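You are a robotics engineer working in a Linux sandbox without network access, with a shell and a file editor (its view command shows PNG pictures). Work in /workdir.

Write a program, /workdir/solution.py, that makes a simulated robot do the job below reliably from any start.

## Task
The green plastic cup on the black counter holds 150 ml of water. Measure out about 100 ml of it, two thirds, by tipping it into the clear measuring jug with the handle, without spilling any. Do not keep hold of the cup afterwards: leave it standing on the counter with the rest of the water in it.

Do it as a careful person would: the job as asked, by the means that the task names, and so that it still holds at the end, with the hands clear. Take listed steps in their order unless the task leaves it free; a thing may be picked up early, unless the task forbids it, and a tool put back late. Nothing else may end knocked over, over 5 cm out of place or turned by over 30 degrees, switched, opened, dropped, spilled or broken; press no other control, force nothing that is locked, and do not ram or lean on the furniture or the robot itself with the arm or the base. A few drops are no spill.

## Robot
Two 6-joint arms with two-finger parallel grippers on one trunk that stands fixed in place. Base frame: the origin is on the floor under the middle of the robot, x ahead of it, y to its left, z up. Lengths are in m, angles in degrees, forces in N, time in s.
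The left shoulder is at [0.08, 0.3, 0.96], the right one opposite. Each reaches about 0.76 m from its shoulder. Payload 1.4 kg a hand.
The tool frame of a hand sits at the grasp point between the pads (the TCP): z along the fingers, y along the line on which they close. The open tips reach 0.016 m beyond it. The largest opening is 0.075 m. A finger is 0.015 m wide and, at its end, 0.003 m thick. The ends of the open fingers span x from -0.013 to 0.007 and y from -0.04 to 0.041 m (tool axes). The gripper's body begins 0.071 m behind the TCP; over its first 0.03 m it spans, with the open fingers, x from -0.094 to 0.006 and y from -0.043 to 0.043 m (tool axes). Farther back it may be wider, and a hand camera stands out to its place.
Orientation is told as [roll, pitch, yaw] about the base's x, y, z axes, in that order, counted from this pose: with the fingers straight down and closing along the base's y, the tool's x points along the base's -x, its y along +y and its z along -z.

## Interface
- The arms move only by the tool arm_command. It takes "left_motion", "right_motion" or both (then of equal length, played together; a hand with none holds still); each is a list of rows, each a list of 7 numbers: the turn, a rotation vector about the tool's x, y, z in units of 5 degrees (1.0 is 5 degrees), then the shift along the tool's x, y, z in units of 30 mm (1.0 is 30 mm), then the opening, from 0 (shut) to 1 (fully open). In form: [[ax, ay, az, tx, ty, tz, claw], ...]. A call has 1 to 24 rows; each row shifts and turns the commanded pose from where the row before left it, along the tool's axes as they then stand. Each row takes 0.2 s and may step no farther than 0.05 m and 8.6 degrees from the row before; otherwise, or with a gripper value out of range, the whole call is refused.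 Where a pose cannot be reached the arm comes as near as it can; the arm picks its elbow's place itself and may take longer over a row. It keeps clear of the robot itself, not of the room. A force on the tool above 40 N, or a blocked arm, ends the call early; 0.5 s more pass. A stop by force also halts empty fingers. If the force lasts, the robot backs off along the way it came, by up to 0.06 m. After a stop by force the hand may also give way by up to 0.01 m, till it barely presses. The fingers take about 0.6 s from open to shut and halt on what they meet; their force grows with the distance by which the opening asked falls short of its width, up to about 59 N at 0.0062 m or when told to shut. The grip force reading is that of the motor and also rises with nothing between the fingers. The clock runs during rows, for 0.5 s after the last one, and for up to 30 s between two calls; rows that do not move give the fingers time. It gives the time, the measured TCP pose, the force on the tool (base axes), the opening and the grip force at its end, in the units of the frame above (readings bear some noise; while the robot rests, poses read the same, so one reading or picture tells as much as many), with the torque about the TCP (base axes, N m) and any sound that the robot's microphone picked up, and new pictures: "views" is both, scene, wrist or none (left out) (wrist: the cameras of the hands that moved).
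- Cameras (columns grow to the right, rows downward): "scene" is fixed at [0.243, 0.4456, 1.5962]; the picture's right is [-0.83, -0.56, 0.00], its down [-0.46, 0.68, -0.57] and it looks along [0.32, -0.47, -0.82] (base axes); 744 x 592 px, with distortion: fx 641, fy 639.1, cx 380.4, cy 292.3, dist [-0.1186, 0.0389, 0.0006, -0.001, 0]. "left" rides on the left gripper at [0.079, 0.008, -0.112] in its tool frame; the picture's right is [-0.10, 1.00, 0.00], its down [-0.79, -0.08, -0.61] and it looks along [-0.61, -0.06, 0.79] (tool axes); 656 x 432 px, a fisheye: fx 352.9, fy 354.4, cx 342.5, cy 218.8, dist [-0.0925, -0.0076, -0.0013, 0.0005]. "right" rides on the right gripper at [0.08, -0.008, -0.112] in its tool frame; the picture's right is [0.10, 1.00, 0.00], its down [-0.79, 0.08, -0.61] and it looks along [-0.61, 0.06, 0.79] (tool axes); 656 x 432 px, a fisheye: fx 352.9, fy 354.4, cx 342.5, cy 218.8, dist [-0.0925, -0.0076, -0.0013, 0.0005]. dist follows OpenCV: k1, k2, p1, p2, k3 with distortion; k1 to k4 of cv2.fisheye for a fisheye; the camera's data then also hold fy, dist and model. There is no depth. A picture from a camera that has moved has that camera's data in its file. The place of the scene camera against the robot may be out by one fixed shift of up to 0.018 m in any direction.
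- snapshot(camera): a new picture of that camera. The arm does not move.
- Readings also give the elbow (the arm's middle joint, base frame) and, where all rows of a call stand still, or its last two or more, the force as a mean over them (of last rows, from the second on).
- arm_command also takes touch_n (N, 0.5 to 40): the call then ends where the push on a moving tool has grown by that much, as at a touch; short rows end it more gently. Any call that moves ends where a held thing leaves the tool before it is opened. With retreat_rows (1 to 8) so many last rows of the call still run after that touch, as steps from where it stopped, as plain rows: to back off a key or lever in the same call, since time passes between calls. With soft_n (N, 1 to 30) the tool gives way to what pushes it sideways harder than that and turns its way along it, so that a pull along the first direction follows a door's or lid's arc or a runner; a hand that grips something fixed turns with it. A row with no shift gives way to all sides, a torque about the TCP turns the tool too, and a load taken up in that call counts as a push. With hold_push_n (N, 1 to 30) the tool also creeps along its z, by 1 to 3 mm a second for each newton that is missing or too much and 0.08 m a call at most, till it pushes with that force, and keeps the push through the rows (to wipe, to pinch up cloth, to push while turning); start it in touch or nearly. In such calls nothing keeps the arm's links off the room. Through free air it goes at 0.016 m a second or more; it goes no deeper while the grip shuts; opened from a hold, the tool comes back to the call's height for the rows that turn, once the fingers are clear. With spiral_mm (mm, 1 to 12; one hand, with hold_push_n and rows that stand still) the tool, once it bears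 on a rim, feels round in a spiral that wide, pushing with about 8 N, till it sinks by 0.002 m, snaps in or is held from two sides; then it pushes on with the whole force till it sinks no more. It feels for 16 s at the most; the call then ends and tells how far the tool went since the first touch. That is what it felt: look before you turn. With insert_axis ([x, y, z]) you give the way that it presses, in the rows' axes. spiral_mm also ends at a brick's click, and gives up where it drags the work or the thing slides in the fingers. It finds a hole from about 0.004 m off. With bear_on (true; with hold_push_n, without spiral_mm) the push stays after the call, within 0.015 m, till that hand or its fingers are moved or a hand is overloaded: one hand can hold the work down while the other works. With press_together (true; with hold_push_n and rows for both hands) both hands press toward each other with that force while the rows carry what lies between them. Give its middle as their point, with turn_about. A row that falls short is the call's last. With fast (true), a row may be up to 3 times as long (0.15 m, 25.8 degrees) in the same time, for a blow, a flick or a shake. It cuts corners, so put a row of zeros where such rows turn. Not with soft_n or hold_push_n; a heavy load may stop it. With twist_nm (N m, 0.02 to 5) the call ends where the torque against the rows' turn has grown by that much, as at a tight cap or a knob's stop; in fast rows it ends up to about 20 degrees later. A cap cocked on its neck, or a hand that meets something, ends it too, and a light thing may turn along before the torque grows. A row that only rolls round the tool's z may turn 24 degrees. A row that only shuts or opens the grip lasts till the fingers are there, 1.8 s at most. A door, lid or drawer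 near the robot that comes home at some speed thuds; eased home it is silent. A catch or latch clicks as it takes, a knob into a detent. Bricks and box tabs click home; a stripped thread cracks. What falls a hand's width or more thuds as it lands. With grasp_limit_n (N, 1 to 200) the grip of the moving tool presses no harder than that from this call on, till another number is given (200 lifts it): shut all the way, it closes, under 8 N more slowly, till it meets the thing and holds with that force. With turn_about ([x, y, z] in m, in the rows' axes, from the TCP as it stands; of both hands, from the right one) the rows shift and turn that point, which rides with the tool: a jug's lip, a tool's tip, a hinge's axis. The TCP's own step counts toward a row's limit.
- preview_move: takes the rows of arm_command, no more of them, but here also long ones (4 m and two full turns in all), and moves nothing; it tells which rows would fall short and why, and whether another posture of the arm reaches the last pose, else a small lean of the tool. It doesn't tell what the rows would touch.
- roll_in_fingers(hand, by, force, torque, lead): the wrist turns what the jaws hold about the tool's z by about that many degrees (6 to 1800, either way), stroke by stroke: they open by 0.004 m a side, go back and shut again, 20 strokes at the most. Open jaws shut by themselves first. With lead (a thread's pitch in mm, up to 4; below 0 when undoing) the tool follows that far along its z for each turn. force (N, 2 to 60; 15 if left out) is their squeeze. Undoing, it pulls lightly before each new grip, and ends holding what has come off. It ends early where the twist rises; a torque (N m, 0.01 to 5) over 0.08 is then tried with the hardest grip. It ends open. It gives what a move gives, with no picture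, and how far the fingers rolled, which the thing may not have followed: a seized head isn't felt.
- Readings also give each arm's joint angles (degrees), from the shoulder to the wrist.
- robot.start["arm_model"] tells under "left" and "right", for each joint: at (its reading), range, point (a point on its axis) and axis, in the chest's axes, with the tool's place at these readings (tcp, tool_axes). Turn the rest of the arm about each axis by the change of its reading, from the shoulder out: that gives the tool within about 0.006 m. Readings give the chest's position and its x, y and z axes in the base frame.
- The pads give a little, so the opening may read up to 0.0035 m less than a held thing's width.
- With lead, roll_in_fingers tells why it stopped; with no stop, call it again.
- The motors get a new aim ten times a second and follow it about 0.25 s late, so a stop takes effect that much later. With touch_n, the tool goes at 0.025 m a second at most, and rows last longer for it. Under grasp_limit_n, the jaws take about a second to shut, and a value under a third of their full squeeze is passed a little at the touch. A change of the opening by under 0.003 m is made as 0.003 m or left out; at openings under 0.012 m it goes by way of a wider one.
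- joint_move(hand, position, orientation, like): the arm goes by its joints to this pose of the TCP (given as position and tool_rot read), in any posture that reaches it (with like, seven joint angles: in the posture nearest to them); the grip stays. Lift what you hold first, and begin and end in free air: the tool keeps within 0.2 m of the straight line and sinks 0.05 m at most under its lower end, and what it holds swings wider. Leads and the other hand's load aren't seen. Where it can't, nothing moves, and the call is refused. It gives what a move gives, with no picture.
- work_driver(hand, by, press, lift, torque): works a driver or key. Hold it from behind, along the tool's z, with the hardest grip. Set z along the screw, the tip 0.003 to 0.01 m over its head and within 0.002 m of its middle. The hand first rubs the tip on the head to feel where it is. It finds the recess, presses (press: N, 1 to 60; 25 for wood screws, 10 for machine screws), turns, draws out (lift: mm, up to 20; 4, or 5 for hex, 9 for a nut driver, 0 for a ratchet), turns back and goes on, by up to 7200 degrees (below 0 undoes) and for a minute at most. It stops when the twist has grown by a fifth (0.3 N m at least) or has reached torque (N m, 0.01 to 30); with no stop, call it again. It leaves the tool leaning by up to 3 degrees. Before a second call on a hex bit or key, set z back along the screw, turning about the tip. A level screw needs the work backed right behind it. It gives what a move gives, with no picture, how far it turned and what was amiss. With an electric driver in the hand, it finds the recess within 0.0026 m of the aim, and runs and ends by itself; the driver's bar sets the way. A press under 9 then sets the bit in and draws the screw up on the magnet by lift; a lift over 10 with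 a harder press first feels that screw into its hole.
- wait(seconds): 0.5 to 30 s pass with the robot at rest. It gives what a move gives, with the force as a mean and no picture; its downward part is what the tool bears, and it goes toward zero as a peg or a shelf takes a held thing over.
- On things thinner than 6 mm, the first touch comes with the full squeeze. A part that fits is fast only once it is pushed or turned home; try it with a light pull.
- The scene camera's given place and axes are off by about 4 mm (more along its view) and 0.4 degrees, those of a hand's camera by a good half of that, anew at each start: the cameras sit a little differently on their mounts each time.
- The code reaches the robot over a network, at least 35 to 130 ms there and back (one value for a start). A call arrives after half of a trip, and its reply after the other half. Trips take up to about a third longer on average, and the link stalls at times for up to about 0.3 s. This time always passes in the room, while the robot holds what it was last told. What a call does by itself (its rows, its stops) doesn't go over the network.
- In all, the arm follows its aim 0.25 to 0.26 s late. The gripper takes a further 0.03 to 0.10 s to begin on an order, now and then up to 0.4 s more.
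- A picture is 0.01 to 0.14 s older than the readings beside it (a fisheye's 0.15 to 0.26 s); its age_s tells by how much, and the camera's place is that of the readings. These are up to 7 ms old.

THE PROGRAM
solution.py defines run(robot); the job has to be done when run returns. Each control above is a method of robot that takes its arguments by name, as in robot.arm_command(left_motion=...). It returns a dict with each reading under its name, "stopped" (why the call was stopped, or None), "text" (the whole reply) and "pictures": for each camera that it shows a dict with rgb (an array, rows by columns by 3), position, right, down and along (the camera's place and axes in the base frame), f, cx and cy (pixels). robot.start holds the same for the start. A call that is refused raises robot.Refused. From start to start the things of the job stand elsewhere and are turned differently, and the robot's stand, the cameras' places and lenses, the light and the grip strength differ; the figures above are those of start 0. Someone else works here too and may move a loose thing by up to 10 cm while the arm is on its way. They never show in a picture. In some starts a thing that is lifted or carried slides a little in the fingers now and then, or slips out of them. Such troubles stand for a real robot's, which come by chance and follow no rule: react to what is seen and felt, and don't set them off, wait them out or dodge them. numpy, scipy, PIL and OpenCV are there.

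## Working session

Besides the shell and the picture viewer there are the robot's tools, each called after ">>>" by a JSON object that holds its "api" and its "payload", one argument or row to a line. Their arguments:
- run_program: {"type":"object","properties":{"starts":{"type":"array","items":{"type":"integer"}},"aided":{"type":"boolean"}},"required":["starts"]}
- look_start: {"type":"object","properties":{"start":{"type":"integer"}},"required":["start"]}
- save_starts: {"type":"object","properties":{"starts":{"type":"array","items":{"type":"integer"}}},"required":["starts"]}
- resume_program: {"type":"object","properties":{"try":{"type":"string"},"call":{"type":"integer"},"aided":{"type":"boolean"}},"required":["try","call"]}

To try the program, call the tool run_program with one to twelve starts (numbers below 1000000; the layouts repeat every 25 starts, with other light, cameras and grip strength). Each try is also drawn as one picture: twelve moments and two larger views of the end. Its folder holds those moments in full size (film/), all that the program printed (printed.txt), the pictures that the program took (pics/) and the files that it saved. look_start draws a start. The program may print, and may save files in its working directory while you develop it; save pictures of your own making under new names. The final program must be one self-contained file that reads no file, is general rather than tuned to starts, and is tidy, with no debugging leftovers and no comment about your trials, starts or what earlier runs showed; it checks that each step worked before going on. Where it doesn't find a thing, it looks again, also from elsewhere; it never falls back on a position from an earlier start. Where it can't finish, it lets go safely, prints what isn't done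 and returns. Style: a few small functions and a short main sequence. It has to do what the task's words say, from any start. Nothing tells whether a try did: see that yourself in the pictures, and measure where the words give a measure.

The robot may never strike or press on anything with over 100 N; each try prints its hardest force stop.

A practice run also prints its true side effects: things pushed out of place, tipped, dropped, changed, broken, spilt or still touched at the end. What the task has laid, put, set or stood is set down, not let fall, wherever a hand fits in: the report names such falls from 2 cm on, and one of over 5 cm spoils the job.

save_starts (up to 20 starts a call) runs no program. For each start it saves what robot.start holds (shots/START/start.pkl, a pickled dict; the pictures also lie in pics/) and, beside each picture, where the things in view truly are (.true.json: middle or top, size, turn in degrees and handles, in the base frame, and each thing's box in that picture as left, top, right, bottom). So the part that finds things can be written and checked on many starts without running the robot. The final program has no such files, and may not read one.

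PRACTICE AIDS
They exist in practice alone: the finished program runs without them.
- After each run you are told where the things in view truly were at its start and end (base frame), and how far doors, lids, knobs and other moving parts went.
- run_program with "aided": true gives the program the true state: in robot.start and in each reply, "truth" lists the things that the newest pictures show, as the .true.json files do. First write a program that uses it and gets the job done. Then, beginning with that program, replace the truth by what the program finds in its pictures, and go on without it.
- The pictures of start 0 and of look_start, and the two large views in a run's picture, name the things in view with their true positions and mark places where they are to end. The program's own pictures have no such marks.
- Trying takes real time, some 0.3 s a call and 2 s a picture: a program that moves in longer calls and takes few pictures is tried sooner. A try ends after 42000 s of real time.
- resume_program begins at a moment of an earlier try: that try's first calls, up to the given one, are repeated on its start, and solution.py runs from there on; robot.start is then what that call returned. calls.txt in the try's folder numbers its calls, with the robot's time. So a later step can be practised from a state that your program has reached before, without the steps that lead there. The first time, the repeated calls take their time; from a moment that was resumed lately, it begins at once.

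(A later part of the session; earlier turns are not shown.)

>>> {"api": "run_program", "payload": {
  "starts": [1,3,4,6,7,12,15,18,20,22,24,34],
  "aided": true
}}

```text
start 1: the program ran to its end; ended at 32 s after 26 calls; force stops 0; side effects: none; picture: runs/009_start1/film.png
truly, at the start (base frame, m): plastic cup middle [0.683, -0.119, 0.794], turned -67.0 degrees; measuring jug middle [0.57, 0.197, 0.816], turned 95.0 degrees; spare pump head middle [0.822, 0.349, 0.895], slid to -0.0 (shut 0.0, open 0.011); spare pump middle [0.83, 0.35, 0.813], turned -82.0 degrees; clear spare bottle middle [0.83, 0.35, 0.805], turned -82.0 degrees
truly, at the end (base frame, m): plastic cup middle [0.686, -0.118, 0.794], turned -65.0 degrees; measuring jug middle [0.57, 0.197, 0.816], turned 95.0 degrees; sponge middle [0.83, -0.24, 0.76]; toothbrush middle [0.87, -0.14, 0.752], turned -10.0 degrees; tumbler middle [0.84, -0.04, 0.79], turned -90.0 degrees; scrubbing brush middle [0.877, -0.35, 0.786], turned 5.0 degrees; funnel middle [0.85, 0.12, 0.783], turned 70.0 degrees; top vanity unit drawer middle [0.758, 0.165, 0.632], slid to 0.0 (shut 0.0, open 0.415); nail brush middle [0.97, -0.22, 0.761], turned -75.0 degrees; left cleaning cupboard door middle [0.584, -0.251, 0.399], turned to 0.0 degrees (shut 0.0, open 108.0); rubber basin plug middle [0.935, 0.045, 0.763], turned -70.0 degrees
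truly, parts that move: spare pump head slides from 0 (shut) to 11 (open) mm: -0 at the start, -0 to -0 on the way, -0 at the end; top vanity unit drawer slides from 0 (shut) to 415 (open) mm: 0 at the start, 0 to 0 on the way, 0 at the end; left cleaning cupboard door turns from 0 (shut) to 108 (open) degrees: 0 at the start, 0 to 0 on the way, 0 at the end; second vanity unit drawer slides from 0 (shut) to 415 (open) mm: 0 at the start, 0 to 0 on the way, 0 at the end
survey_right 4 2.0 [ 0.3729 -0.2329  1.0747] lag [-0.1  0.6 -5.1] 0.075 wall 4
survey_left 6 4.0 [0.3737 0.2335 1.0733] lag [ 0.7  0.  -6.5] 0.075 wall 7
peek 8 8.0 [ 0.637  -0.1301  0.9646] lag [-5.  -0.   1.1] 0.075 wall 10
in12 10 12.8 [ 0.5755 -0.1531  0.8278] lag [ 2.7 -0.7  6.9] 0.075 wall 16
Thing(foot=array([ 0.68416937, -0.11799294,  0.72792292]), axis=array([ 0.05093642, -0.05623892,  0.99711718]), quality=np.float64(0.8854166666666666))
in0.06 12 14.8 [ 0.6266 -0.1366  0.7917] lag [-0.5  1.1  5.9] 0.075 wall 18
Thing(foot=array([ 0.68579296, -0.11837097,  0.73099911]), axis=array([ 0.04269585, -0.06143902,  0.99719723]), quality=np.float64(0.8333333333333334))
in0.03 14 16.5 [ 0.6597 -0.1302  0.7868] lag [-0.1  1.   5.6] 0.075 wall 21
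Thing(foot=array([ 0.68697212, -0.11702208,  0.73318712]), axis=array([ 0.03493974, -0.06734882,  0.99711752]), quality=np.float64(0.6354166666666666))
in0.004 16 18.1 [ 0.6851 -0.1226  0.7825] lag [ 0.1 -0.1  6. ] 0.075 wall 24
Thing(foot=array([ 0.69127411, -0.11356168,  0.73412891]), axis=array([-0.01367785, -0.0994778 ,  0.99494577]), quality=np.float64(0.5104166666666666))
grip 18 20.3 [ 0.685  -0.1224  0.7827] lag [0.  0.1 6.2] 0.0685 wall 27
lift 20 23.3 [ 0.6215 -0.141   0.9326] lag [ -6.   -1.6 -23.7] 0.0704 wall 33
plan right 123.40921091027502 80.0 -13.833065082320953
down 23 27.9 [ 0.6915 -0.1205  0.7975] lag [ 7.7  2.2 24. ] 0.0704 wall 39
open 25 29.6 [ 0.6869 -0.1215  0.7834] lag [3.1 1.2 9.9] 0.075 wall 43
out 27 32.0 [ 0.566  -0.1569  0.7966] lag [-2.6 -0.7 -6.9] 0.075 wall 46

start 3: the program ran to its end; ended at 45 s after 34 calls; force stops 0; side effects: none; picture: runs/009_start3/film.png
truly, at the start (base frame, m): plastic cup middle [0.516, -0.165, 0.794], turned -87.0 degrees; measuring jug middle [0.629, 0.211, 0.816], turned -16.0 degrees; spare pump head middle [0.772, 0.349, 0.895], slid to -0.0 (shut 0.0, open 0.011); spare pump middle [0.78, 0.35, 0.813], turned -82.0 degrees; clear spare bottle middle [0.78, 0.35, 0.805], turned -82.0 degrees; sponge middle [0.78, -0.24, 0.76]; top vanity unit drawer middle [0.708, 0.165, 0.632], slid to 0.0 (shut 0.0, open 0.415); scrubbing brush middle [0.827, -0.35, 0.786], turned 5.0 degrees
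truly, at the end (base frame, m): plastic cup middle [0.522, -0.161, 0.794], turned -82.0 degrees; measuring jug middle [0.629, 0.211, 0.816], turned -16.0 degrees; tumbler middle [0.79, -0.04, 0.79], turned -90.0 degrees; toothbrush middle [0.82, -0.14, 0.752], turned -10.0 degrees; sponge middle [0.78, -0.24, 0.76]; top vanity unit drawer middle [0.708, 0.165, 0.632], slid to 0.0 (shut 0.0, open 0.415); funnel middle [0.8, 0.12, 0.783], turned 70.0 degrees
truly, parts that move: spare pump head slides from 0 (shut) to 11 (open) mm: -0 at the start, -0 to -0 on the way, -0 at the end; top vanity unit drawer slides from 0 (shut) to 415 (open) mm: 0 at the start, 0 to 0 on the way, 0 at the end; left cleaning cupboard door turns from 0 (shut) to 108 (open) degrees: 0 at the start, 0 to 0 on the way, 0 at the end
survey_right 4 2.0 [ 0.3752 -0.2332  1.0754] lag [ 2.1  0.4 -4.6] 0.0749 wall 4
survey_left 6 3.9 [0.3753 0.2327 1.0744] lag [ 2.2 -0.7 -5.6] 0.0749 wall 6
peek 8 8.4 [ 0.4831 -0.131   0.9691] lag [-0.   4.   5.1] 0.0749 wall 10
in12 10 13.1 [ 0.4331 -0.086   0.824 ] lag [ 1.1 -2.6  7.1] 0.0749 wall 15
Thing(foot=array([ 0.5201235 , -0.16814359,  0.74591224]), axis=array([0.01250443, 0.02210465, 0.99967746]), quality=np.float64(0.8020833333333334))
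in0.06 12 14.9 [ 0.4768 -0.1225  0.8072] lag [-1.  -1.2  5.8] 0.0749 wall 18
Thing(foot=array([ 0.51969275, -0.16934876,  0.74717425]), axis=array([0.01030277, 0.03546684, 0.99931775]), quality=np.float64(0.7916666666666666))
in0.03 14 16.5 [ 0.4995 -0.1454  0.8032] lag [-0.8 -0.7  6.9] 0.0749 wall 20
Thing(foot=array([ 0.51936387, -0.16876564,  0.7473886 ]), axis=array([0.01022628, 0.02114033, 0.99972422]), quality=np.float64(0.5625))
in0.004 16 18.0 [ 0.5186 -0.1648  0.7982] lag [ 0.8 -0.6  8.8] 0.0749 wall 23
Thing(foot=array([ 0.52065858, -0.16936094,  0.74743569]), axis=array([0.01062189, 0.02345229, 0.99966853]), quality=np.float64(0.4895833333333333))
grip 18 19.7 [ 0.5186 -0.165   0.7984] lag [ 0.8 -0.8  9. ] 0.0693 wall 26
lift 20 22.6 [ 0.4717 -0.1172  0.9471] lag [ -4.1   4.  -22.1] 0.0693 wall 31
plan left -88.71115063095125 60.0 47.0
sight 23 28.0 [0.6017 0.3088 1.0098] lag [ -8.3   1.  -15.9] 0.0693 wall 95
ready 26 29.9 [0.6075 0.2718 0.9677] lag [-7.5  1.  -6.8] 0.0693 wall 204
back 28 35.2 [ 0.478  -0.1155  0.9697] lag [ -6.1   7.4 -15.3] 0.0693 wall 344
down 31 39.9 [ 0.5207 -0.1638  0.7974] lag [ 3.6 -0.4 11. ] 0.0693 wall 350
open 33 42.4 [ 0.5212 -0.1639  0.7985] lag [ 4.1 -0.5 12.1] 0.0749 wall 354
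out 35 44.6 [ 0.4333 -0.0769  0.8091] lag [ 0.3  0.8 -7.3] 0.0749 wall 357

start 4: the program ran to its end; ended at 42 s after 34 calls; force stops 0; side effects: none; picture: runs/009_start4/film.png
truly, at the start (base frame, m): plastic cup middle [0.625, -0.272, 0.794], turned 173.0 degrees; measuring jug middle [0.577, 0.116, 0.816], turned 173.0 degrees; spare pump head middle [0.772, 0.349, 0.895], slid to -0.0 (shut 0.0, open 0.011); spare pump middle [0.78, 0.35, 0.813], turned -82.0 degrees; clear spare bottle middle [0.78, 0.35, 0.805], turned -82.0 degrees; sponge middle [0.78, -0.24, 0.76]; top vanity unit drawer middle [0.708, 0.165, 0.632], slid to 0.0 (shut 0.0, open 0.415); scrubbing brush middle [0.827, -0.35, 0.786], turned 5.0 degrees
truly, at the end (base frame, m): plastic cup middle [0.624, -0.273, 0.794], turned 174.0 degrees; measuring jug middle [0.577, 0.116, 0.816], turned 173.0 degrees; sponge middle [0.78, -0.24, 0.76]; scrubbing brush middle [0.827, -0.35, 0.786], turned 5.0 degrees; toothbrush middle [0.82, -0.14, 0.752], turned -10.0 degrees; tumbler middle [0.79, -0.04, 0.79], turned -90.0 degrees; left cleaning cupboard door middle [0.534, -0.251, 0.399], turned to 0.0 degrees (shut 0.0, open 108.0); nail brush middle [0.92, -0.22, 0.761], turned -75.0 degrees; spare pump head middle [0.772, 0.349, 0.895], slid to -0.0 (shut 0.0, open 0.011)
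truly, parts that move: spare pump head slides from 0 (shut) to 11 (open) mm: -0 at the start, -0 to -0 on the way, -0 at the end; top vanity unit drawer slides from 0 (shut) to 415 (open) mm: 0 at the start, 0 to 0 on the way, 0 at the end; left cleaning cupboard door turns from 0 (shut) to 108 (open) degrees: 0 at the start, 0 to 0 on the way, 0 at the end
survey_right 4 2.0 [ 0.3747 -0.2332  1.0763] lag [ 1.9  0.2 -3.6] 0.075 wall 3
survey_left 6 3.9 [0.3737 0.233  1.0744] lag [ 0.9 -0.6 -5.5] 0.075 wall 5
peek 8 7.5 [ 0.5803 -0.2716  0.9696] lag [-0.4  1.3  7.6] 0.075 wall 8
in12 10 12.2 [ 0.5074 -0.2783  0.8196] lag [1.9 0.9 5.2] 0.075 wall 13
Thing(foot=array([ 0.62999706, -0.27140736,  0.74867946]), axis=array([-0.00200165, -0.02596798,  0.99966077]), quality=np.float64(0.7083333333333334))
in0.06 12 14.1 [ 0.5669 -0.2762  0.8104] lag [-1.2  0.7  4.1] 0.075 wall 15
Thing(foot=array([ 0.62956159, -0.27317884,  0.74837285]), axis=array([-0.02583211, -0.02602193,  0.99932755]), quality=np.float64(0.7604166666666666))
in0.03 14 15.6 [ 0.5994 -0.2759  0.8035] lag [0.  0.9 4.6] 0.075 wall 17
Thing(foot=array([ 0.62997866, -0.27332161,  0.74872177]), axis=array([-0.02554793, -0.02452416,  0.99937274]), quality=np.float64(0.6041666666666666))
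in0.004 16 17.1 [ 0.6241 -0.2752  0.7985] lag [-0.6  0.4  5.5] 0.075 wall 19
Thing(foot=array([ 0.62899744, -0.27342608,  0.7476244 ]), axis=array([ 0.01551683, -0.03789262,  0.99916134]), quality=np.float64(0.4583333333333333))
grip 18 19.0 [ 0.6242 -0.2748  0.7986] lag [-0.5  0.8  5.6] 0.0694 wall 22
lift 20 21.9 [ 0.5588 -0.2783  0.9532] lag [ -5.9   0.7 -19.7] 0.0694 wall 26
plan right 117.98022066592087 72.0 18.733247429104836
sight 23 26.4 [0.6312 0.0215 1.0106] lag [ -3.6  -2.5 -12.6] 0.0694 wall 95
ready 26 28.3 [0.6089 0.0594 0.964 ] lag [-5.  -3.1 -7.2] 0.0694 wall 215
back 28 32.8 [ 0.5619 -0.2735  0.9639] lag [ -7.2   1.5 -21.8] 0.0694 wall 365
down 31 37.4 [ 0.6238 -0.2751  0.7981] lag [0.5 0.7 8. ] 0.0694 wall 373
open 33 39.5 [ 0.6238 -0.2746  0.7987] lag [0.5 1.2 8.6] 0.075 wall 375
out 35 41.8 [ 0.5025 -0.2806  0.8149] lag [-1.   1.1 -5.2] 0.075 wall 378

start 6: the program ran to its end; ended at 43 s after 34 calls; force stops 0; side effects: none; picture: runs/009_start6/film.png
truly, at the start (base frame, m): plastic cup middle [0.639, -0.203, 0.794], turned 22.0 degrees; measuring jug middle [0.633, 0.015, 0.816], turned 74.0 degrees; spare pump head middle [0.772, 0.349, 0.895], slid to -0.0 (shut 0.0, open 0.011); spare pump middle [0.78, 0.35, 0.813], turned -82.0 degrees; clear spare bottle middle [0.78, 0.35, 0.805], turned -82.0 degrees; sponge middle [0.78, -0.24, 0.76]; top vanity unit drawer middle [0.708, 0.165, 0.632], slid to 0.0 (shut 0.0, open 0.415); scrubbing brush middle [0.827, -0.35, 0.786], turned 5.0 degrees
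truly, at the end (base frame, m): plastic cup middle [0.638, -0.202, 0.794], turned 23.0 degrees; measuring jug middle [0.633, 0.015, 0.816], turned 74.0 degrees; sponge middle [0.78, -0.24, 0.76]; toothbrush middle [0.82, -0.14, 0.752], turned -10.0 degrees; tumbler middle [0.79, -0.04, 0.79], turned -90.0 degrees; scrubbing brush middle [0.827, -0.35, 0.786], turned 5.0 degrees; nail brush middle [0.92, -0.22, 0.761], turned -75.0 degrees; left cleaning cupboard door middle [0.534, -0.251, 0.399], turned to 0.0 degrees (shut 0.0, open 108.0); funnel middle [0.8, 0.12, 0.783], turned 70.0 degrees
truly, parts that move: spare pump head slides from 0 (shut) to 11 (open) mm: -0 at the start, -0 to -0 on the way, -0 at the end; top vanity unit drawer slides from 0 (shut) to 415 (open) mm: 0 at the start, 0 to 0 on the way, 0 at the end; left cleaning cupboard door turns from 0 (shut) to 108 (open) degrees: 0 at the start, 0 to 0 on the way, 0 at the end
survey_right 4 2.0 [ 0.3726 -0.2337  1.0756] lag [-0.4 -0.1 -4.5] 0.075 wall 4
survey_left 6 4.0 [0.3744 0.2347 1.0747] lag [ 1.4  1.3 -5.4] 0.075 wall 7
peek 8 8.0 [ 0.597  -0.2062  0.9702] lag [-0.4  2.3  7.3] 0.075 wall 10
in12 10 12.8 [ 0.5221 -0.2235  0.8202] lag [1.1 1.7 5.5] 0.075 wall 16
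Thing(foot=array([ 0.64546986, -0.20136809,  0.75570801]), axis=array([-0.05283939,  0.02208849,  0.9983587 ]), quality=np.float64(0.7291666666666666))
in0.06 12 14.8 [ 0.5811 -0.2121  0.8132] lag [-0.9 -0.5  3. ] 0.075 wall 19
Thing(foot=array([ 0.64384787, -0.19948687,  0.7547669 ]), axis=array([-0.05003103,  0.02963471,  0.99830791]), quality=np.float64(0.8020833333333334))
in0.03 14 16.4 [ 0.6121 -0.2023  0.8092] lag [-0.3  0.   3.4] 0.075 wall 21
Thing(foot=array([ 0.64402265, -0.20000006,  0.75421958]), axis=array([-0.05268634,  0.02710109,  0.9982433 ]), quality=np.float64(0.6979166666666666))
in0.004 16 18.1 [ 0.6381 -0.1988  0.8049] lag [0.3 0.5 5.3] 0.075 wall 24
Thing(foot=array([ 0.64284752, -0.20151915,  0.75322683]), axis=array([-0.04653733,  0.02718322,  0.99854662]), quality=np.float64(0.5833333333333334))
grip 18 20.1 [ 0.6392 -0.1994  0.8057] lag [ 1.4 -0.1  6.1] 0.0701 wall 27
lift 20 23.1 [ 0.5727 -0.2106  0.9555] lag [ -4.8  -1.9 -23.3] 0.0701 wall 32
plan right 103.95541503718299 60.0 43.778646212491196
sight 23 27.3 [ 0.6442 -0.0936  1.0148] lag [ -5.6  -1.2 -12.1] 0.0701 wall 109
ready 26 29.4 [ 0.636  -0.0563  0.9621] lag [-4.9 -2.  -8.5] 0.0701 wall 229
back 28 33.7 [ 0.5779 -0.2044  0.9692] lag [ -5.9   2.3 -24.2] 0.0701 wall 363
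down 31 38.5 [ 0.6387 -0.1996  0.8052] lag [2.1 0.4 8.5] 0.0701 wall 369
open 33 40.5 [ 0.6387 -0.1988  0.8054] lag [2.1 1.2 8.7] 0.075 wall 371
out 35 42.9 [ 0.5185 -0.2198  0.8183] lag [ 0.3  0.1 -8.4] 0.075 wall 374

start 7: the program ran to its end; ended at 44 s after 34 calls; force stops 0; side effects: none; picture: runs/009_start7/film.png
truly, at the start (base frame, m): plastic cup middle [0.602, -0.214, 0.794], turned 162.0 degrees; measuring jug middle [0.616, 0.066, 0.816], turned 84.0 degrees; spare pump head middle [0.722, 0.349, 0.895], slid to -0.0 (shut 0.0, open 0.011); spare pump middle [0.73, 0.35, 0.813], turned -82.0 degrees; clear spare bottle middle [0.73, 0.35, 0.805], turned -82.0 degrees; sponge middle [0.73, -0.24, 0.76]; scrubbing brush middle [0.777, -0.35, 0.786], turned 5.0 degrees; funnel middle [0.75, 0.12, 0.783], turned 70.0 degrees; toothbrush middle [0.77, -0.14, 0.752], turned -10.0 degrees; tumbler middle [0.74, -0.04, 0.79], turned -90.0 degrees; blue refill cap middle [0.84, 0.25, 0.91], turned -98.0 degrees
truly, at the end (base frame, m): plastic cup middle [0.607, -0.216, 0.794], turned 161.0 degrees; measuring jug middle [0.616, 0.066, 0.816], turned 84.0 degrees; sponge middle [0.73, -0.24, 0.76]; toothbrush middle [0.77, -0.14, 0.752], turned -10.0 degrees; scrubbing brush middle [0.777, -0.35, 0.786], turned 5.0 degrees; tumbler middle [0.74, -0.04, 0.79], turned -90.0 degrees; nail brush middle [0.87, -0.22, 0.761], turned -75.0 degrees; spare pump head middle [0.722, 0.349, 0.895], slid to -0.0 (shut 0.0, open 0.011); left cleaning cupboard door middle [0.484, -0.251, 0.399], turned to 0.0 degrees (shut 0.0, open 108.0); spare pump middle [0.73, 0.35, 0.813], turned -82.0 degrees; funnel middle [0.75, 0.12,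 0.783], turned 70.0 degrees
truly, parts that move: spare pump head slides from 0 (shut) to 11 (open) mm: -0 at the start, -0 to -0 on the way, -0 at the end; left cleaning cupboard door turns from 0 (shut) to 108 (open) degrees: 0 at the start, 0 to 0 on the way, 0 at the end
survey_right 4 2.0 [ 0.3736 -0.2312  1.075 ] lag [ 0.8  2.1 -5.2] 0.0749 wall 4
survey_left 6 4.0 [0.3723 0.2344 1.0777] lag [-0.5  0.7 -2.5] 0.0749 wall 6
peek 8 7.9 [ 0.5589 -0.2205  0.9694] lag [-0.2  0.8  5.8] 0.0749 wall 9
in12 10 12.7 [ 0.4871 -0.2331  0.822 ] lag [3.4 0.5 5.8] 0.0749 wall 14
Thing(foot=array([ 0.60879438, -0.21680853,  0.74822715]), axis=array([-0.01768993, -0.01711847,  0.99969697]), quality=np.float64(0.7395833333333334))
in0.06 12 14.9 [ 0.5438 -0.2272  0.8067] lag [-1.2  0.5  2.5] 0.0749 wall 16
Thing(foot=array([ 0.60776014, -0.21625759,  0.74777051]), axis=array([-0.02021279, -0.01545668,  0.99967621]), quality=np.float64(0.6875))
in0.03 14 16.5 [ 0.5795 -0.2213  0.8051] lag [1.3 1.  5. ] 0.0749 wall 19
Thing(foot=array([ 0.6072925 , -0.21429397,  0.74779187]), axis=array([-0.02260969, -0.01459625,  0.99963781]), quality=np.float64(0.5833333333333334))
in0.004 16 18.2 [ 0.6019 -0.2158  0.7971] lag [0.9 0.9 5.4] 0.0749 wall 22
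Thing(foot=array([ 0.60943445, -0.21304675,  0.74742555]), axis=array([-0.01217133, -0.02417169,  0.99963373]), quality=np.float64(0.5520833333333334))
grip 18 20.4 [ 0.6018 -0.216   0.7958] lag [0.8 0.7 4.1] 0.0686 wall 25
lift 20 23.4 [ 0.5349 -0.2262  0.9528] lag [ -6.9  -0.4 -20.2] 0.0686 wall 30
plan right 106.42165738735254 64.0 34.997990506789876
sight 23 27.6 [ 0.6374 -0.0445  1.0128] lag [ -3.9  -1.8 -10.9] 0.0677 wall 101
ready 26 29.8 [ 0.6239 -0.0087  0.9545] lag [ -3.1  -5.9 -15. ] 0.0677 wall 222
back 28 34.6 [ 0.5385 -0.2187  0.9711] lag [ -7.3   0.6 -21. ] 0.0672 wall 361
down 31 39.5 [ 0.6002 -0.2161  0.7948] lag [0.7 0.9 6.1] 0.0672 wall 368
open 33 41.7 [ 0.6001 -0.2152  0.7949] lag [0.6 1.8 6.2] 0.0749 wall 371
out 35 44.1 [ 0.482  -0.2337  0.8142] lag [ 1.   2.1 -4.5] 0.0749 wall 374

start 12: the program ran to its end; ended at 45 s after 34 calls; force stops 0; side effects: none; picture: runs/009_start12/film.png
truly, at the start (base frame, m): plastic cup middle [0.557, -0.145, 0.794], turned 50.0 degrees; measuring jug middle [0.671, 0.27, 0.816], turned 130.0 degrees; spare pump head middle [0.822, 0.349, 0.895], slid to -0.0 (shut 0.0, open 0.011); spare pump middle [0.83, 0.35, 0.813], turned -82.0 degrees
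truly, at the end (base frame, m): plastic cup middle [0.56, -0.142, 0.794], turned 51.0 degrees; measuring jug middle [0.671, 0.27, 0.816], turned 130.0 degrees; tumbler middle [0.84, -0.04, 0.79], turned -90.0 degrees; toothbrush middle [0.87, -0.14, 0.752], turned -10.0 degrees; top vanity unit drawer middle [0.758, 0.165, 0.632], slid to 0.0 (shut 0.0, open 0.415); sponge middle [0.83, -0.24, 0.76]; funnel middle [0.85, 0.12, 0.783], turned 70.0 degrees
truly, parts that move: spare pump head slides from 0 (shut) to 11 (open) mm: -0 at the start, -0 to -0 on the way, -0 at the end; top vanity unit drawer slides from 0 (shut) to 415 (open) mm: 0 at the start, 0 to 0 on the way, 0 at the end; left cleaning cupboard door turns from 0 (shut) to 108 (open) degrees: 0 at the start, 0 to 0 on the way, 0 at the end
survey_right 4 2.0 [ 0.3748 -0.2324  1.074 ] lag [ 1.9  1.1 -6. ] 0.075 wall 4
survey_left 6 4.0 [0.3733 0.233  1.0754] lag [ 0.4 -0.5 -4.6] 0.075 wall 7
peek 8 8.7 [ 0.5238 -0.114   0.9659] lag [-0.3  3.3  2.9] 0.075 wall 11
in12 10 13.4 [ 0.4703 -0.0679  0.8265] lag [2.4 0.4 7.4] 0.075 wall 16
Thing(foot=array([ 0.56276707, -0.13511118,  0.72011649]), axis=array([ 0.07016134, -0.03859438,  0.99678877]), quality=np.float64(0.7083333333333334))
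in0.06 12 15.4 [ 0.5202 -0.0978  0.7878] lag [-0.   0.2  7.6] 0.075 wall 19
Thing(foot=array([ 0.56495247, -0.13587143,  0.72630055]), axis=array([ 0.06702207, -0.02094912,  0.99753154]), quality=np.float64(0.6770833333333334))
in0.03 14 16.9 [ 0.5448 -0.1184  0.7819] lag [-1.6 -1.2  5.9] 0.075 wall 21
Thing(foot=array([ 0.56606696, -0.13532665,  0.72847968]), axis=array([ 0.05485325, -0.01326197,  0.99840635]), quality=np.float64(0.6770833333333334))
in0.004 16 18.5 [ 0.5654 -0.1323  0.7779] lag [-2.  -0.2  6.2] 0.075 wall 24
Thing(foot=array([ 0.56759086, -0.13790487,  0.73016859]), axis=array([0.04862984, 0.00394822, 0.99880907]), quality=np.float64(0.4895833333333333))
grip 18 20.4 [ 0.5671 -0.1332  0.7788] lag [-0.3 -1.1  7.1] 0.0688 wall 28
lift 20 23.3 [ 0.5163 -0.089   0.9279] lag [ -4.7   2.2 -22.9] 0.0688 wall 32
plan left -83.72415407940512 60.0 47.0
sight 23 28.9 [0.6576 0.3525 1.0131] lag [ -8.2  -0.8 -13.4] 0.0688 wall 99
ready 26 30.9 [0.6653 0.3165 0.9632] lag [-8.3 -0.  -8.7] 0.0688 wall 220
back 28 36.5 [ 0.5236 -0.0866  0.9528] lag [ -5.4   5.7 -13.8] 0.0688 wall 344
down 31 41.1 [ 0.5691 -0.1306  0.7787] lag [ 2.6  0.9 10.1] 0.0688 wall 350
open 33 42.6 [ 0.5689 -0.131   0.7784] lag [2.4 0.5 9.8] 0.0748 wall 352
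out 35 44.9 [ 0.4757 -0.0508  0.7915] lag [-1.4  0.6 -7.1] 0.0748 wall 355

start 15: the program ran to its end; ended at 45 s after 34 calls; force stops 0; side effects: none; picture: runs/009_start15/film.png
truly, at the start (base frame, m): plastic cup middle [0.585, -0.167, 0.794], turned 32.0 degrees; measuring jug middle [0.612, 0.043, 0.816], turned 108.0 degrees; spare pump head middle [0.772, 0.349, 0.895], slid to -0.0 (shut 0.0, open 0.011); spare pump middle [0.78, 0.35, 0.813], turned -82.0 degrees; clear spare bottle middle [0.78, 0.35, 0.805], turned -82.0 degrees; sponge middle [0.78, -0.24, 0.76]; top vanity unit drawer middle [0.708, 0.165, 0.632], slid to 0.0 (shut 0.0, open 0.415); scrubbing brush middle [0.827, -0.35, 0.786], turned 5.0 degrees
truly, at the end (base frame, m): plastic cup middle [0.585, -0.164, 0.794], turned 32.0 degrees; measuring jug middle [0.612, 0.043, 0.816], turned 108.0 degrees; tumbler middle [0.79, -0.04, 0.79], turned -90.0 degrees; toothbrush middle [0.82, -0.14, 0.752], turned -10.0 degrees; sponge middle [0.78, -0.24, 0.76]; funnel middle [0.8, 0.12, 0.783], turned 70.0 degrees; top vanity unit drawer middle [0.708, 0.165, 0.632], slid to 0.0 (shut 0.0, open 0.415); scrubbing brush middle [0.827, -0.35, 0.786], turned 5.0 degrees; rubber basin plug middle [0.885, 0.045, 0.763], turned -70.0 degrees; left cleaning cupboard door middle [0.534, -0.251, 0.399], turned to 0.0 degrees (shut 0.0, open 108.0)
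truly, parts that move: spare pump head slides from 0 (shut) to 11 (open) mm: -0 at the start, -0 to -0 on the way, -0 at the end; top vanity unit drawer slides from 0 (shut) to 415 (open) mm: 0 at the start, 0 to 0 on the way, 0 at the end; left cleaning cupboard door turns from 0 (shut) to 108 (open) degrees: 0 at the start, 0 to 0 on the way, 0 at the end
survey_right 4 2.0 [ 0.3759 -0.2345  1.0761] lag [ 2.7 -1.1 -3.8] 0.0749 wall 4
survey_left 6 4.0 [0.3746 0.2343 1.0748] lag [ 1.4  0.7 -5.1] 0.0749 wall 7
peek 8 8.7 [ 0.5516 -0.137   0.9697] lag [0.6 3.6 6.2] 0.0749 wall 11
in12 10 13.7 [ 0.4798 -0.1142  0.8244] lag [-0.3 -3.   8.6] 0.0749 wall 17
Thing(foot=array([ 0.58365685, -0.17212991,  0.74829344]), axis=array([0.02861325, 0.06327266, 0.99758601]), quality=np.float64(0.78125))
in0.06 12 15.7 [ 0.5331 -0.1361  0.8086] lag [-0.6 -0.7  6.4] 0.0749 wall 20
Thing(foot=array([ 0.58529305, -0.16997334,  0.74913082]), axis=array([0.01680044, 0.0648525 , 0.99775343]), quality=np.float64(0.7916666666666666))
in0.03 14 17.4 [ 0.56   -0.1537  0.8049] lag [-0.7 -2.8  7.4] 0.0749 wall 23
Thing(foot=array([ 0.58506243, -0.16868257,  0.74911803]), axis=array([0.0147062 , 0.06096167, 0.99803176]), quality=np.float64(0.78125))
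in0.004 16 19.0 [ 0.5821 -0.1641  0.7975] lag [-0.9 -3.2  6.9] 0.0749 wall 26
Thing(foot=array([ 0.58536594, -0.16853834,  0.7493222 ]), axis=array([0.00851396, 0.07688132, 0.9970039 ]), quality=np.float64(0.6145833333333334))
grip 18 21.3 [ 0.5824 -0.1642  0.798 ] lag [-0.6 -3.3  7.4] 0.0686 wall 30
lift 20 24.3 [ 0.5282 -0.1276  0.9448] lag [ -2.4   3.5 -25.3] 0.0686 wall 35
plan left -105.89782309637746 60.0 47.0
sight 23 28.9 [0.6304 0.1241 1.017 ] lag [ -7.1   1.7 -11.9] 0.0686 wall 114
ready 26 31.0 [0.6245 0.089  0.9637] lag [-6.8  3.2 -6.7] 0.0686 wall 230
back 28 35.7 [ 0.5287 -0.1329  0.9685] lag [ -8.1   4.7 -15.7] 0.0686 wall 350
down 31 40.3 [ 0.5817 -0.1613  0.7972] lag [-0.9 -1.2 10. ] 0.0686 wall 357
open 33 42.1 [ 0.5818 -0.1611  0.797 ] lag [-0.8 -1.   9.8] 0.0745 wall 359
out 35 44.5 [ 0.4781 -0.0973  0.809 ] lag [-0.2  3.4 -8.2] 0.0745 wall 361

start 18: the program ran to its end; ended at 40 s after 34 calls; force stops 0; side effects: none; picture: runs/009_start18/film.png
truly, at the start (base frame, m): plastic cup middle [0.645, -0.171, 0.794], turned -105.0 degrees; measuring jug middle [0.623, -0.007, 0.816], turned 74.0 degrees; spare pump head middle [0.772, 0.299, 0.895], slid to -0.0 (shut 0.0, open 0.011); spare pump middle [0.78, 0.3, 0.813], turned -82.0 degrees; clear spare bottle middle [0.78, 0.3, 0.805], turned -82.0 degrees; sponge middle [0.78, -0.29, 0.76]; toothbrush middle [0.82, -0.19, 0.752], turned -10.0 degrees; top vanity unit drawer middle [0.708, 0.115, 0.632], slid to 0.0 (shut 0.0, open 0.415); scrubbing brush middle [0.827, -0.4, 0.786], turned 5.0 degrees
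truly, at the end (base frame, m): plastic cup middle [0.651, -0.173, 0.794], turned -107.0 degrees; measuring jug middle [0.623, -0.007, 0.816], turned 74.0 degrees; sponge middle [0.78, -0.29, 0.76]; toothbrush middle [0.82, -0.19, 0.752], turned -10.0 degrees; tumbler middle [0.79, -0.09, 0.79], turned -90.0 degrees; scrubbing brush middle [0.827, -0.4, 0.786], turned 5.0 degrees; nail brush middle [0.92, -0.27, 0.761], turned -75.0 degrees; funnel middle [0.8, 0.07, 0.783], turned 70.0 degrees; left cleaning cupboard door middle [0.534, -0.301, 0.399], turned to 0.0 degrees (shut 0.0, open 108.0); rubber basin plug middle [0.885, -0.005, 0.763], turned -70.0 degrees; top vanity unit drawer middle [0.708, 0.115, 0.632], slid to 0.0 (shut 0.0, open 0.415); spare pump head middle [0.772, 0.299, 0.895], slid to -0.0 (shut 0.0, open 0.011)
truly, parts that move: spare pump head slides from 0 (shut) to 11 (open) mm: -0 at the start, -0 to -0 on the way, -0 at the end; top vanity unit drawer slides from 0 (shut) to 415 (open) mm: 0 at the start, 0 to 0 on the way, 0 at the end; left cleaning cupboard door turns from 0 (shut) to 108 (open) degrees: 0 at the start, 0 to 0 on the way, 0 at the end; second vanity unit drawer slides from 0 (shut) to 415 (open) mm: 0 at the start, 0 to 0 on the way, 0 at the end
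survey_right 4 2.0 [ 0.3736 -0.2329  1.0734] lag [ 0.7  0.6 -6.6] 0.075 wall 4
survey_left 6 4.0 [0.3757 0.2344 1.0733] lag [ 2.8  0.9 -6.7] 0.075 wall 6
peek 8 7.9 [ 0.5995 -0.1791  0.9658] lag [-3.1  0.2  0.8] 0.075 wall 9
in12 10 12.4 [ 0.5531 -0.2415  0.8269] lag [1.5 1.  5.7] 0.075 wall 14
Thing(foot=array([ 0.64753231, -0.17348494,  0.75523498]), axis=array([-0.01183672, -0.03976331,  0.99913901]), quality=np.float64(0.8541666666666666))
in0.06 12 14.2 [ 0.5959 -0.2142  0.8153] lag [-1.1 -1.6  4.8] 0.075 wall 17
Thing(foot=array([ 0.64552176, -0.16935609,  0.75633902]), axis=array([-0.00634244, -0.04411353,  0.99900639]), quality=np.float64(0.8125))
in0.03 14 15.7 [ 0.6223 -0.1888  0.8106] lag [ 0.2 -0.8  4.6] 0.075 wall 19
Thing(foot=array([ 0.64402859, -0.16662275,  0.75592355]), axis=array([-0.01993927, -0.04972607,  0.99856384]), quality=np.float64(0.5729166666666666))
in0.004 16 17.3 [ 0.6394 -0.1709  0.8062] lag [-0.3 -0.3  6.1] 0.075 wall 21
Thing(foot=array([ 0.64289374, -0.16558903,  0.75506225]), axis=array([-0.01586963, -0.05271018,  0.99848375]), quality=np.float64(0.5))
grip 18 19.2 [ 0.6395 -0.1709  0.8062] lag [-0.2 -0.3  6.1] 0.0695 wall 25
lift 20 22.1 [ 0.5872 -0.2068  0.9595] lag [ -4.1  -0.5 -20.6] 0.0718 wall 29
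plan right 104.59237389255682 60.0 46.9
sight 23 25.7 [ 0.6345 -0.1168  1.0109] lag [ -5.6  -1.2 -13.3] 0.0718 wall 108
ready 26 27.7 [ 0.6249 -0.0785  0.9629] lag [-6.7 -2.3 -9. ] 0.0718 wall 237
back 28 31.3 [ 0.5927 -0.2035  0.9705] lag [ -5.1   0.8 -24.7] 0.0718 wall 377
down 31 36.0 [ 0.65   -0.1653  0.8291] lag [11.6  5.3 32.1] 0.0713 wall 384
open 33 37.5 [ 0.6475 -0.1689  0.8162] lag [ 9.1  1.7 19.2] 0.075 wall 394
out 35 39.8 [ 0.542  -0.2416  0.8192] lag [ 0.1  0.2 -7.8] 0.075 wall 397

start 20: the program ran to its end; ended at 43 s after 34 calls; force stops 0; side effects: none; picture: runs/009_start20/film.png
truly, at the start (base frame, m): plastic cup middle [0.615, -0.064, 0.794], turned -138.0 degrees; measuring jug middle [0.574, 0.171, 0.816], turned 71.0 degrees; spare pump head middle [0.772, 0.349, 0.895], slid to -0.0 (shut 0.0, open 0.011); spare pump middle [0.78, 0.35, 0.813], turned -82.0 degrees; clear spare bottle middle [0.78, 0.35, 0.805], turned -82.0 degrees; sponge middle [0.78, -0.24, 0.76]; top vanity unit drawer middle [0.708, 0.165, 0.632], slid to 0.0 (shut 0.0, open 0.415); scrubbing brush middle [0.827, -0.35, 0.786], turned 5.0 degrees
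truly, at the end (base frame, m): plastic cup middle [0.614, -0.062, 0.794], turned -140.0 degrees; measuring jug middle [0.574, 0.171, 0.816], turned 71.0 degrees; tumbler middle [0.79, -0.04, 0.79], turned -90.0 degrees; toothbrush middle [0.82, -0.14, 0.752], turned -10.0 degrees; top vanity unit drawer middle [0.708, 0.165, 0.632], slid to 0.0 (shut 0.0, open 0.415); funnel middle [0.8, 0.12, 0.783], turned 70.0 degrees; sponge middle [0.78, -0.24, 0.76]; rubber basin plug middle [0.885, 0.045, 0.763], turned -70.0 degrees; second vanity unit drawer middle [0.708, 0.165, 0.508], slid to 0.0 (shut 0.0, open 0.415)
truly, parts that move: spare pump head slides from 0 (shut) to 11 (open) mm: -0 at the start, -0 to -0 on the way, -0 at the end; top vanity unit drawer slides from 0 (shut) to 415 (open) mm: 0 at the start, 0 to 0 on the way, 0 at the end; second vanity unit drawer slides from 0 (shut) to 415 (open) mm: 0 at the start, 0 to 0 on the way, 0 at the end; left cleaning cupboard door turns from 0 (shut) to 108 (open) degrees: 0 at the start, 0 to 0 on the way, 0 at the end
survey_right 4 2.0 [ 0.3739 -0.2329  1.0751] lag [ 0.7  0.7 -4.9] 0.0749 wall 4
survey_left 6 3.9 [0.374  0.2357 1.0766] lag [ 0.8  2.3 -3.4] 0.0749 wall 6
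peek 8 8.3 [ 0.5766 -0.0395  0.9638] lag [-1.4  4.7  2. ] 0.0749 wall 10
in12 10 13.4 [ 0.5007 -0.0503  0.8273] lag [ 2.7 -0.9  7.3] 0.0749 wall 15
Thing(foot=array([ 0.61297546, -0.07457181,  0.75575252]), axis=array([-0.03345538,  0.06803607,  0.99712177]), quality=np.float64(0.8333333333333334))
in0.06 12 15.2 [ 0.5476 -0.0606  0.8122] lag [-1.3 -0.8  3.6] 0.0749 wall 18
Thing(foot=array([ 0.61373794, -0.07230225,  0.75608917]), axis=array([-0.03261512,  0.06925064,  0.997066  ]), quality=np.float64(0.8020833333333334))
in0.03 14 16.7 [ 0.5826 -0.0659  0.8129] lag [-1.1 -3.   6.3] 0.0749 wall 20
Thing(foot=array([ 0.61423744, -0.07198241,  0.75527914]), axis=array([-0.03210241,  0.06656078,  0.99726581]), quality=np.float64(0.6458333333333334))
in0.004 16 18.2 [ 0.6092 -0.0671  0.8052] lag [-0.6 -2.   7.6] 0.0749 wall 23
Thing(foot=array([ 0.614793  , -0.07228581,  0.75527445]), axis=array([-0.03924133,  0.0771229 ,  0.99624905]), quality=np.float64(0.5416666666666666))
grip 18 20.2 [ 0.6096 -0.0672  0.8055] lag [-0.2 -2.1  7.9] 0.068 wall 26
lift 20 23.1 [ 0.5485 -0.0519  0.953 ] lag [ -1.7   3.5 -24.3] 0.068 wall 31
plan left -95.54114648749884 60.0 47.0
sight 23 27.8 [0.5661 0.2528 1.0053] lag [ -6.6   0.4 -22.6] 0.068 wall 95
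ready 26 29.5 [0.5668 0.2158 0.9731] lag [-7.   0.2 -8.1] 0.068 wall 195
back 28 34.3 [ 0.5511 -0.0545  0.9806] lag [ -5.9   3.1 -12.7] 0.068 wall 316
down 31 38.7 [ 0.6087 -0.0671  0.8051] lag [-0.5 -2.8 10.8] 0.068 wall 322
open 33 40.4 [ 0.6092 -0.0676  0.8058] lag [-0.  -3.3 11.5] 0.0749 wall 325
out 35 42.7 [ 0.4903 -0.0427  0.8158] lag [-0.5  2.3 -8.5] 0.0749 wall 329

start 22: the program ran to its end; ended at 45 s after 34 calls; force stops 0; side effects: none; picture: runs/009_start22/film.png
truly, at the start (base frame, m): plastic cup middle [0.66, -0.071, 0.794], turned 40.0 degrees; measuring jug middle [0.544, 0.225, 0.816], turned -133.0 degrees; spare pump head middle [0.772, 0.349, 0.895], slid to -0.0 (shut 0.0, open 0.011); spare pump middle [0.78, 0.35, 0.813], turned -82.0 degrees; clear spare bottle middle [0.78, 0.35, 0.805], turned -82.0 degrees; sponge middle [0.78, -0.24, 0.76]; top vanity unit drawer middle [0.708, 0.165, 0.632], slid to 0.0 (shut 0.0, open 0.415); scrubbing brush middle [0.827, -0.35, 0.786], turned 5.0 degrees
truly, at the end (base frame, m): plastic cup middle [0.661, -0.07, 0.794], turned 42.0 degrees; measuring jug middle [0.544, 0.225, 0.816], turned -133.0 degrees; tumbler middle [0.79, -0.04, 0.79], turned -90.0 degrees; funnel middle [0.8, 0.12, 0.783], turned 70.0 degrees; top vanity unit drawer middle [0.708, 0.165, 0.632], slid to 0.0 (shut 0.0, open 0.415); toothbrush middle [0.82, -0.14, 0.752], turned -10.0 degrees; sponge middle [0.78, -0.24, 0.76]; rubber basin plug middle [0.885, 0.045, 0.763], turned -70.0 degrees; second vanity unit drawer middle [0.708, 0.165, 0.508], slid to 0.0 (shut 0.0, open 0.415); clear spare bottle middle [0.78, 0.35, 0.805], turned -82.0 degrees; soap refill bottle middle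 [0.89, 0.25, 0.83], turned -98.0 degrees; spare pump middle [0.78, 0.35, 0.813], turned -82.0 degrees; spare pump head middle [0.772, 0.349, 0.895], slid to -0.0 (shut 0.0, open 0.011); nail brush middle [0.92, -0.22, 0.761], turned -75.0 degrees; blue refill cap middle [0.89, 0.25, 0.91], turned -98.0 degrees; scrubbing brush middle [0.827, -0.35, 0.786], turned 5.0 degrees
truly, parts that move: spare pump head slides from 0 (shut) to 11 (open) mm: -0 at the start, -0 to -0 on the way, -0 at the end; top vanity unit drawer slides from 0 (shut) to 415 (open) mm: 0 at the start, 0 to 0 on the way, 0 at the end; second vanity unit drawer slides from 0 (shut) to 415 (open) mm: 0 at the start, 0 to 0 on the way, 0 at the end
survey_right 4 2.0 [ 0.3754 -0.2329  1.077 ] lag [ 2.2  0.6 -3. ] 0.0751 wall 4
survey_left 6 4.0 [0.3749 0.2339 1.0751] lag [ 1.7  0.4 -4.9] 0.0751 wall 6
peek 8 8.6 [ 0.6207 -0.0477  0.9671] lag [-0.8  2.6  3.8] 0.0751 wall 10
in12 10 13.4 [ 0.5606 -0.0126  0.8259] lag [ 1.8 -2.1  7.7] 0.0751 wall 15
Thing(foot=array([ 0.66195114, -0.07268519,  0.7540394 ]), axis=array([-0.01912824,  0.01231963,  0.99974114]), quality=np.float64(0.9583333333333334))
in0.06 12 15.2 [ 0.6063 -0.0406  0.8131] lag [-1.6 -2.4  5.1] 0.0751 wall 18
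Thing(foot=array([ 0.65967839, -0.0750193 ,  0.75376287]), axis=array([-0.01322259,  0.01390759,  0.99981585]), quality=np.float64(0.9270833333333334))
in0.03 14 16.8 [ 0.6337 -0.0579  0.8093] lag [-1.3 -1.8  5.7] 0.0751 wall 20
Thing(foot=array([ 0.65847355, -0.07685439,  0.75372167]), axis=array([-0.02271276,  0.02164145,  0.99950777]), quality=np.float64(0.7604166666666666))
in0.004 16 18.5 [ 0.6563 -0.0731  0.8039] lag [ 1.  -1.2  7.1] 0.0751 wall 24
Thing(foot=array([ 0.65772068, -0.08012644,  0.75319543]), axis=array([-0.01614603,  0.01647733,  0.99973387]), quality=np.float64(0.59375))
grip 18 20.7 [ 0.6561 -0.0734  0.8041] lag [ 0.8 -1.5  7.3] 0.0684 wall 28
lift 20 23.8 [ 0.6028 -0.0388  0.9499] lag [ -1.7   1.2 -26.7] 0.0684 wall 33
plan left -87.52525919097387 60.0 47.0
sight 23 28.8 [0.5349 0.3302 1.0088] lag [ -7.8  -0.3 -21.5] 0.0684 wall 99
ready 26 30.9 [0.5427 0.2924 0.9724] lag [-7.8  0.3 -7.7] 0.0684 wall 212
back 28 36.1 [ 0.605  -0.0385  0.9763] lag [ -8.1   3.4 -15.3] 0.0684 wall 350
down 31 40.7 [ 0.6551 -0.0735  0.8033] lag [ 1.  -2.1  9.7] 0.0684 wall 356
open 33 42.5 [ 0.6548 -0.073   0.8008] lag [ 0.7 -1.6  7.2] 0.0751 wall 358
out 35 45.0 [ 0.5517 -0.0084  0.8148] lag [-0.4 -0.2 -8.8] 0.0751 wall 361

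start 24: the program ran to its end; ended at 44 s after 34 calls; force stops 0; side effects: none; picture: runs/009_start24/film.png
truly, at the start (base frame, m): plastic cup middle [0.563, -0.189, 0.794], turned -52.0 degrees; measuring jug middle [0.485, 0.001, 0.816], turned -49.0 degrees; spare pump head middle [0.722, 0.349, 0.895], slid to -0.0 (shut 0.0, open 0.011); spare pump middle [0.73, 0.35, 0.813], turned -82.0 degrees; clear spare bottle middle [0.73, 0.35, 0.805], turned -82.0 degrees; sponge middle [0.73, -0.24, 0.76]; scrubbing brush middle [0.777, -0.35, 0.786], turned 5.0 degrees; funnel middle [0.75, 0.12, 0.783], turned 70.0 degrees; toothbrush middle [0.77, -0.14, 0.752], turned -10.0 degrees; tumbler middle [0.74, -0.04, 0.79], turned -90.0 degrees; blue refill cap middle [0.84, 0.25, 0.91], turned -98.0 degrees
truly, at the end (base frame, m): plastic cup middle [0.574, -0.185, 0.794], turned -59.0 degrees; measuring jug middle [0.485, 0.001, 0.816], turned -49.0 degrees; sponge middle [0.73, -0.24, 0.76]; toothbrush middle [0.77, -0.14, 0.752], turned -10.0 degrees; tumbler middle [0.74, -0.04, 0.79], turned -90.0 degrees; scrubbing brush middle [0.777, -0.35, 0.786], turned 5.0 degrees; spare pump head middle [0.722, 0.349, 0.895], slid to -0.0 (shut 0.0, open 0.011); left cleaning cupboard door middle [0.484, -0.251, 0.399], turned to 0.0 degrees (shut 0.0, open 108.0); nail brush middle [0.87, -0.22, 0.761], turned -75.0 degrees; spare pump middle [0.73, 0.35, 0.813], turned -82.0 degrees
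truly, parts that move: spare pump head slides from 0 (shut) to 11 (open) mm: -0 at the start, -0 to -0 on the way, -0 at the end; left cleaning cupboard door turns from 0 (shut) to 108 (open) degrees: 0 at the start, 0 to 0 on the way, 0 at the end; top vanity unit drawer slides from 0 (shut) to 415 (open) mm: 0 at the start, 0 to 0 on the way, 0 at the end
survey_right 4 2.0 [ 0.3749 -0.2343  1.0756] lag [ 1.7 -0.9 -4.5] 0.0749 wall 4
survey_left 6 4.0 [0.3751 0.2331 1.0764] lag [ 1.9 -0.5 -3.7] 0.0749 wall 6
peek 8 8.1 [ 0.5196 -0.1963  0.9669] lag [-0.  -0.5  4. ] 0.0749 wall 10
in12 10 12.9 [ 0.4504 -0.2133  0.8222] lag [4.6 1.1 4.2] 0.0749 wall 15
Thing(foot=array([ 0.56200071, -0.1906799 ,  0.75472168]), axis=array([-0.02644832, -0.0793467 ,  0.99649616]), quality=np.float64(0.96875))
in0.06 12 14.7 [ 0.4978 -0.2097  0.8119] lag [ 0.6 -0.1  1.2] 0.0749 wall 18
Thing(foot=array([ 0.56166671, -0.18799811,  0.7532271 ]), axis=array([-0.02186665, -0.08267095,  0.99633697]), quality=np.float64(0.7708333333333334))
in0.03 14 16.4 [ 0.5313 -0.2011  0.8093] lag [ 0.7 -2.2  3.1] 0.0749 wall 20
Thing(foot=array([ 0.56132717, -0.18267174,  0.75389088]), axis=array([-0.02622635, -0.09027502,  0.99557149]), quality=np.float64(0.7604166666666666))
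in0.004 16 18.0 [ 0.5566 -0.1872  0.8031] lag [ 1.2 -1.5  3.7] 0.0749 wall 23
Thing(foot=array([ 0.56255599, -0.1822985 ,  0.75292917]), axis=array([-0.03659457, -0.09219371,  0.99506842]), quality=np.float64(0.5729166666666666))
grip 18 20.2 [ 0.5572 -0.1871  0.803 ] lag [ 1.8 -1.4  3.6] 0.0684 wall 27
lift 20 23.2 [ 0.4877 -0.2015  0.9573] lag [ -8.5  -2.7 -22.2] 0.0707 wall 32
plan right 116.79322591336816 60.0 47.0
sight 23 27.6 [ 0.5163 -0.08    1.0019] lag [ -5.1  -3.5 -23.9] 0.0707 wall 112
ready 26 29.7 [ 0.4945 -0.0441  0.9738] lag [-5.4 -4.  -8.6] 0.0707 wall 245
back 28 34.2 [ 0.4982 -0.1959  0.9709] lag [ -5.2   0.2 -20.8] 0.0707 wall 360
down 31 39.5 [ 0.5673 -0.1831  0.8238] lag [13.1  3.1 27.3] 0.0705 wall 366
open 33 41.3 [ 0.5591 -0.1852  0.8069] lag [ 4.9  1.  10.4] 0.0749 wall 372
out 35 43.6 [ 0.4358 -0.2118  0.8228] lag [-1.2  0.2 -3.7] 0.0749 wall 375

start 34: the program ran to its end; ended at 45 s after 34 calls; force stops 0; side effects: none; picture: runs/009_start34/film.png
truly, at the start (base frame, m): plastic cup middle [0.573, -0.135, 0.794], turned -87.0 degrees; measuring jug middle [0.523, 0.175, 0.816], turned 96.0 degrees; spare pump head middle [0.722, 0.349, 0.895], slid to -0.0 (shut 0.0, open 0.011); spare pump middle [0.73, 0.35, 0.813], turned -82.0 degrees; clear spare bottle middle [0.73, 0.35, 0.805], turned -82.0 degrees; sponge middle [0.73, -0.24, 0.76]; scrubbing brush middle [0.777, -0.35, 0.786], turned 5.0 degrees; funnel middle [0.75, 0.12, 0.783], turned 70.0 degrees; toothbrush middle [0.77, -0.14, 0.752], turned -10.0 degrees; tumbler middle [0.74, -0.04, 0.79], turned -90.0 degrees; blue refill cap middle [0.84, 0.25, 0.91], turned -98.0 degrees
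truly, at the end (base frame, m): plastic cup middle [0.569, -0.128, 0.794], turned -88.0 degrees; measuring jug middle [0.523, 0.175, 0.816], turned 96.0 degrees; tumbler middle [0.74, -0.04, 0.79], turned -90.0 degrees; toothbrush middle [0.77, -0.14, 0.752], turned -10.0 degrees; sponge middle [0.73, -0.24, 0.76]; funnel middle [0.75, 0.12, 0.783], turned 70.0 degrees; rubber basin plug middle [0.835, 0.045, 0.763], turned -70.0 degrees; second vanity unit drawer middle [0.658, 0.165, 0.508], slid to 0.0 (shut 0.0, open 0.415); scrubbing brush middle [0.777, -0.35, 0.786], turned 5.0 degrees; nail brush middle [0.87, -0.22, 0.761], turned -75.0 degrees; left cleaning cupboard door middle [0.484, -0.251, 0.399], turned to 0.0 degrees (shut 0.0, open 108.0)
truly, parts that move: spare pump head slides from 0 (shut) to 11 (open) mm: -0 at the start, -0 to -0 on the way, -0 at the end; second vanity unit drawer slides from 0 (shut) to 415 (open) mm: 0 at the start, 0 to 0 on the way, 0 at the end; left cleaning cupboard door turns from 0 (shut) to 108 (open) degrees: 0 at the start, 0 to 0 on the way, 0 at the end
survey_right 4 2.0 [ 0.3746 -0.2336  1.074 ] lag [ 1.5 -0.  -5.9] 0.075 wall 4
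survey_left 6 4.0 [0.3748 0.2329 1.0732] lag [ 1.7 -0.5 -6.7] 0.075 wall 6
peek 8 8.4 [ 0.5381 -0.1051  0.967 ] lag [0.  3.1 1.9] 0.075 wall 9
in12 10 13.1 [ 0.4775 -0.0713  0.8281] lag [ 1.3 -4.3  8. ] 0.075 wall 14
Thing(foot=array([ 0.58098046, -0.13028011,  0.73585824]), axis=array([-0.00883485, -0.03376993,  0.99939058]), quality=np.float64(0.8541666666666666))
in0.06 12 15.1 [ 0.5295 -0.0952  0.7969] lag [-1.3 -2.6  5.3] 0.075 wall 17
Thing(foot=array([ 0.58001503, -0.13196289,  0.73803155]), axis=array([-0.0040087 , -0.03871102,  0.99924241]), quality=np.float64(0.8020833333333334))
in0.03 14 16.7 [ 0.5565 -0.1159  0.7949] lag [-0.4 -2.1  6.1] 0.075 wall 19
Thing(foot=array([ 0.5808398 , -0.13311002,  0.7387618 ]), axis=array([-0.01369504, -0.02952188,  0.99947031]), quality=np.float64(0.6145833333333334))
in0.004 16 18.3 [ 0.5773 -0.1325  0.7891] lag [-0.1 -2.4  7.5] 0.075 wall 21
Thing(foot=array([ 0.58064589, -0.1343218 ,  0.7396224 ]), axis=array([-0.01905242, -0.01968385,  0.99962471]), quality=np.float64(0.4791666666666667))
grip 18 20.4 [ 0.5774 -0.1326  0.7895] lag [ 0.  -2.5  7.9] 0.068 wall 24
lift 20 23.9 [ 0.5234 -0.0884  0.9359] lag [ -5.5   6.1 -25.3] 0.0674 wall 30
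plan left -96.58967354356581 60.0 47.0
sight 23 28.9 [0.526  0.2546 1.0065] lag [ -7.1   1.5 -22.4] 0.0674 wall 92
ready 26 30.7 [0.5225 0.2193 0.9722] lag [-7.7  1.4 -8.8] 0.0674 wall 203
back 28 35.8 [ 0.5288 -0.0929  0.9645] lag [ -7.8   5.5 -13.4] 0.0671 wall 333
down 31 40.4 [ 0.5744 -0.1284  0.7817] lag [-2.4  1.   3.3] 0.0663 wall 341
open 33 42.5 [ 0.5741 -0.1288  0.7821] lag [-2.7  0.6  3.7] 0.075 wall 377
out 35 44.9 [ 0.4788 -0.0581  0.8011] lag [-1.2  0.3 -7.3] 0.075 wall 380
```

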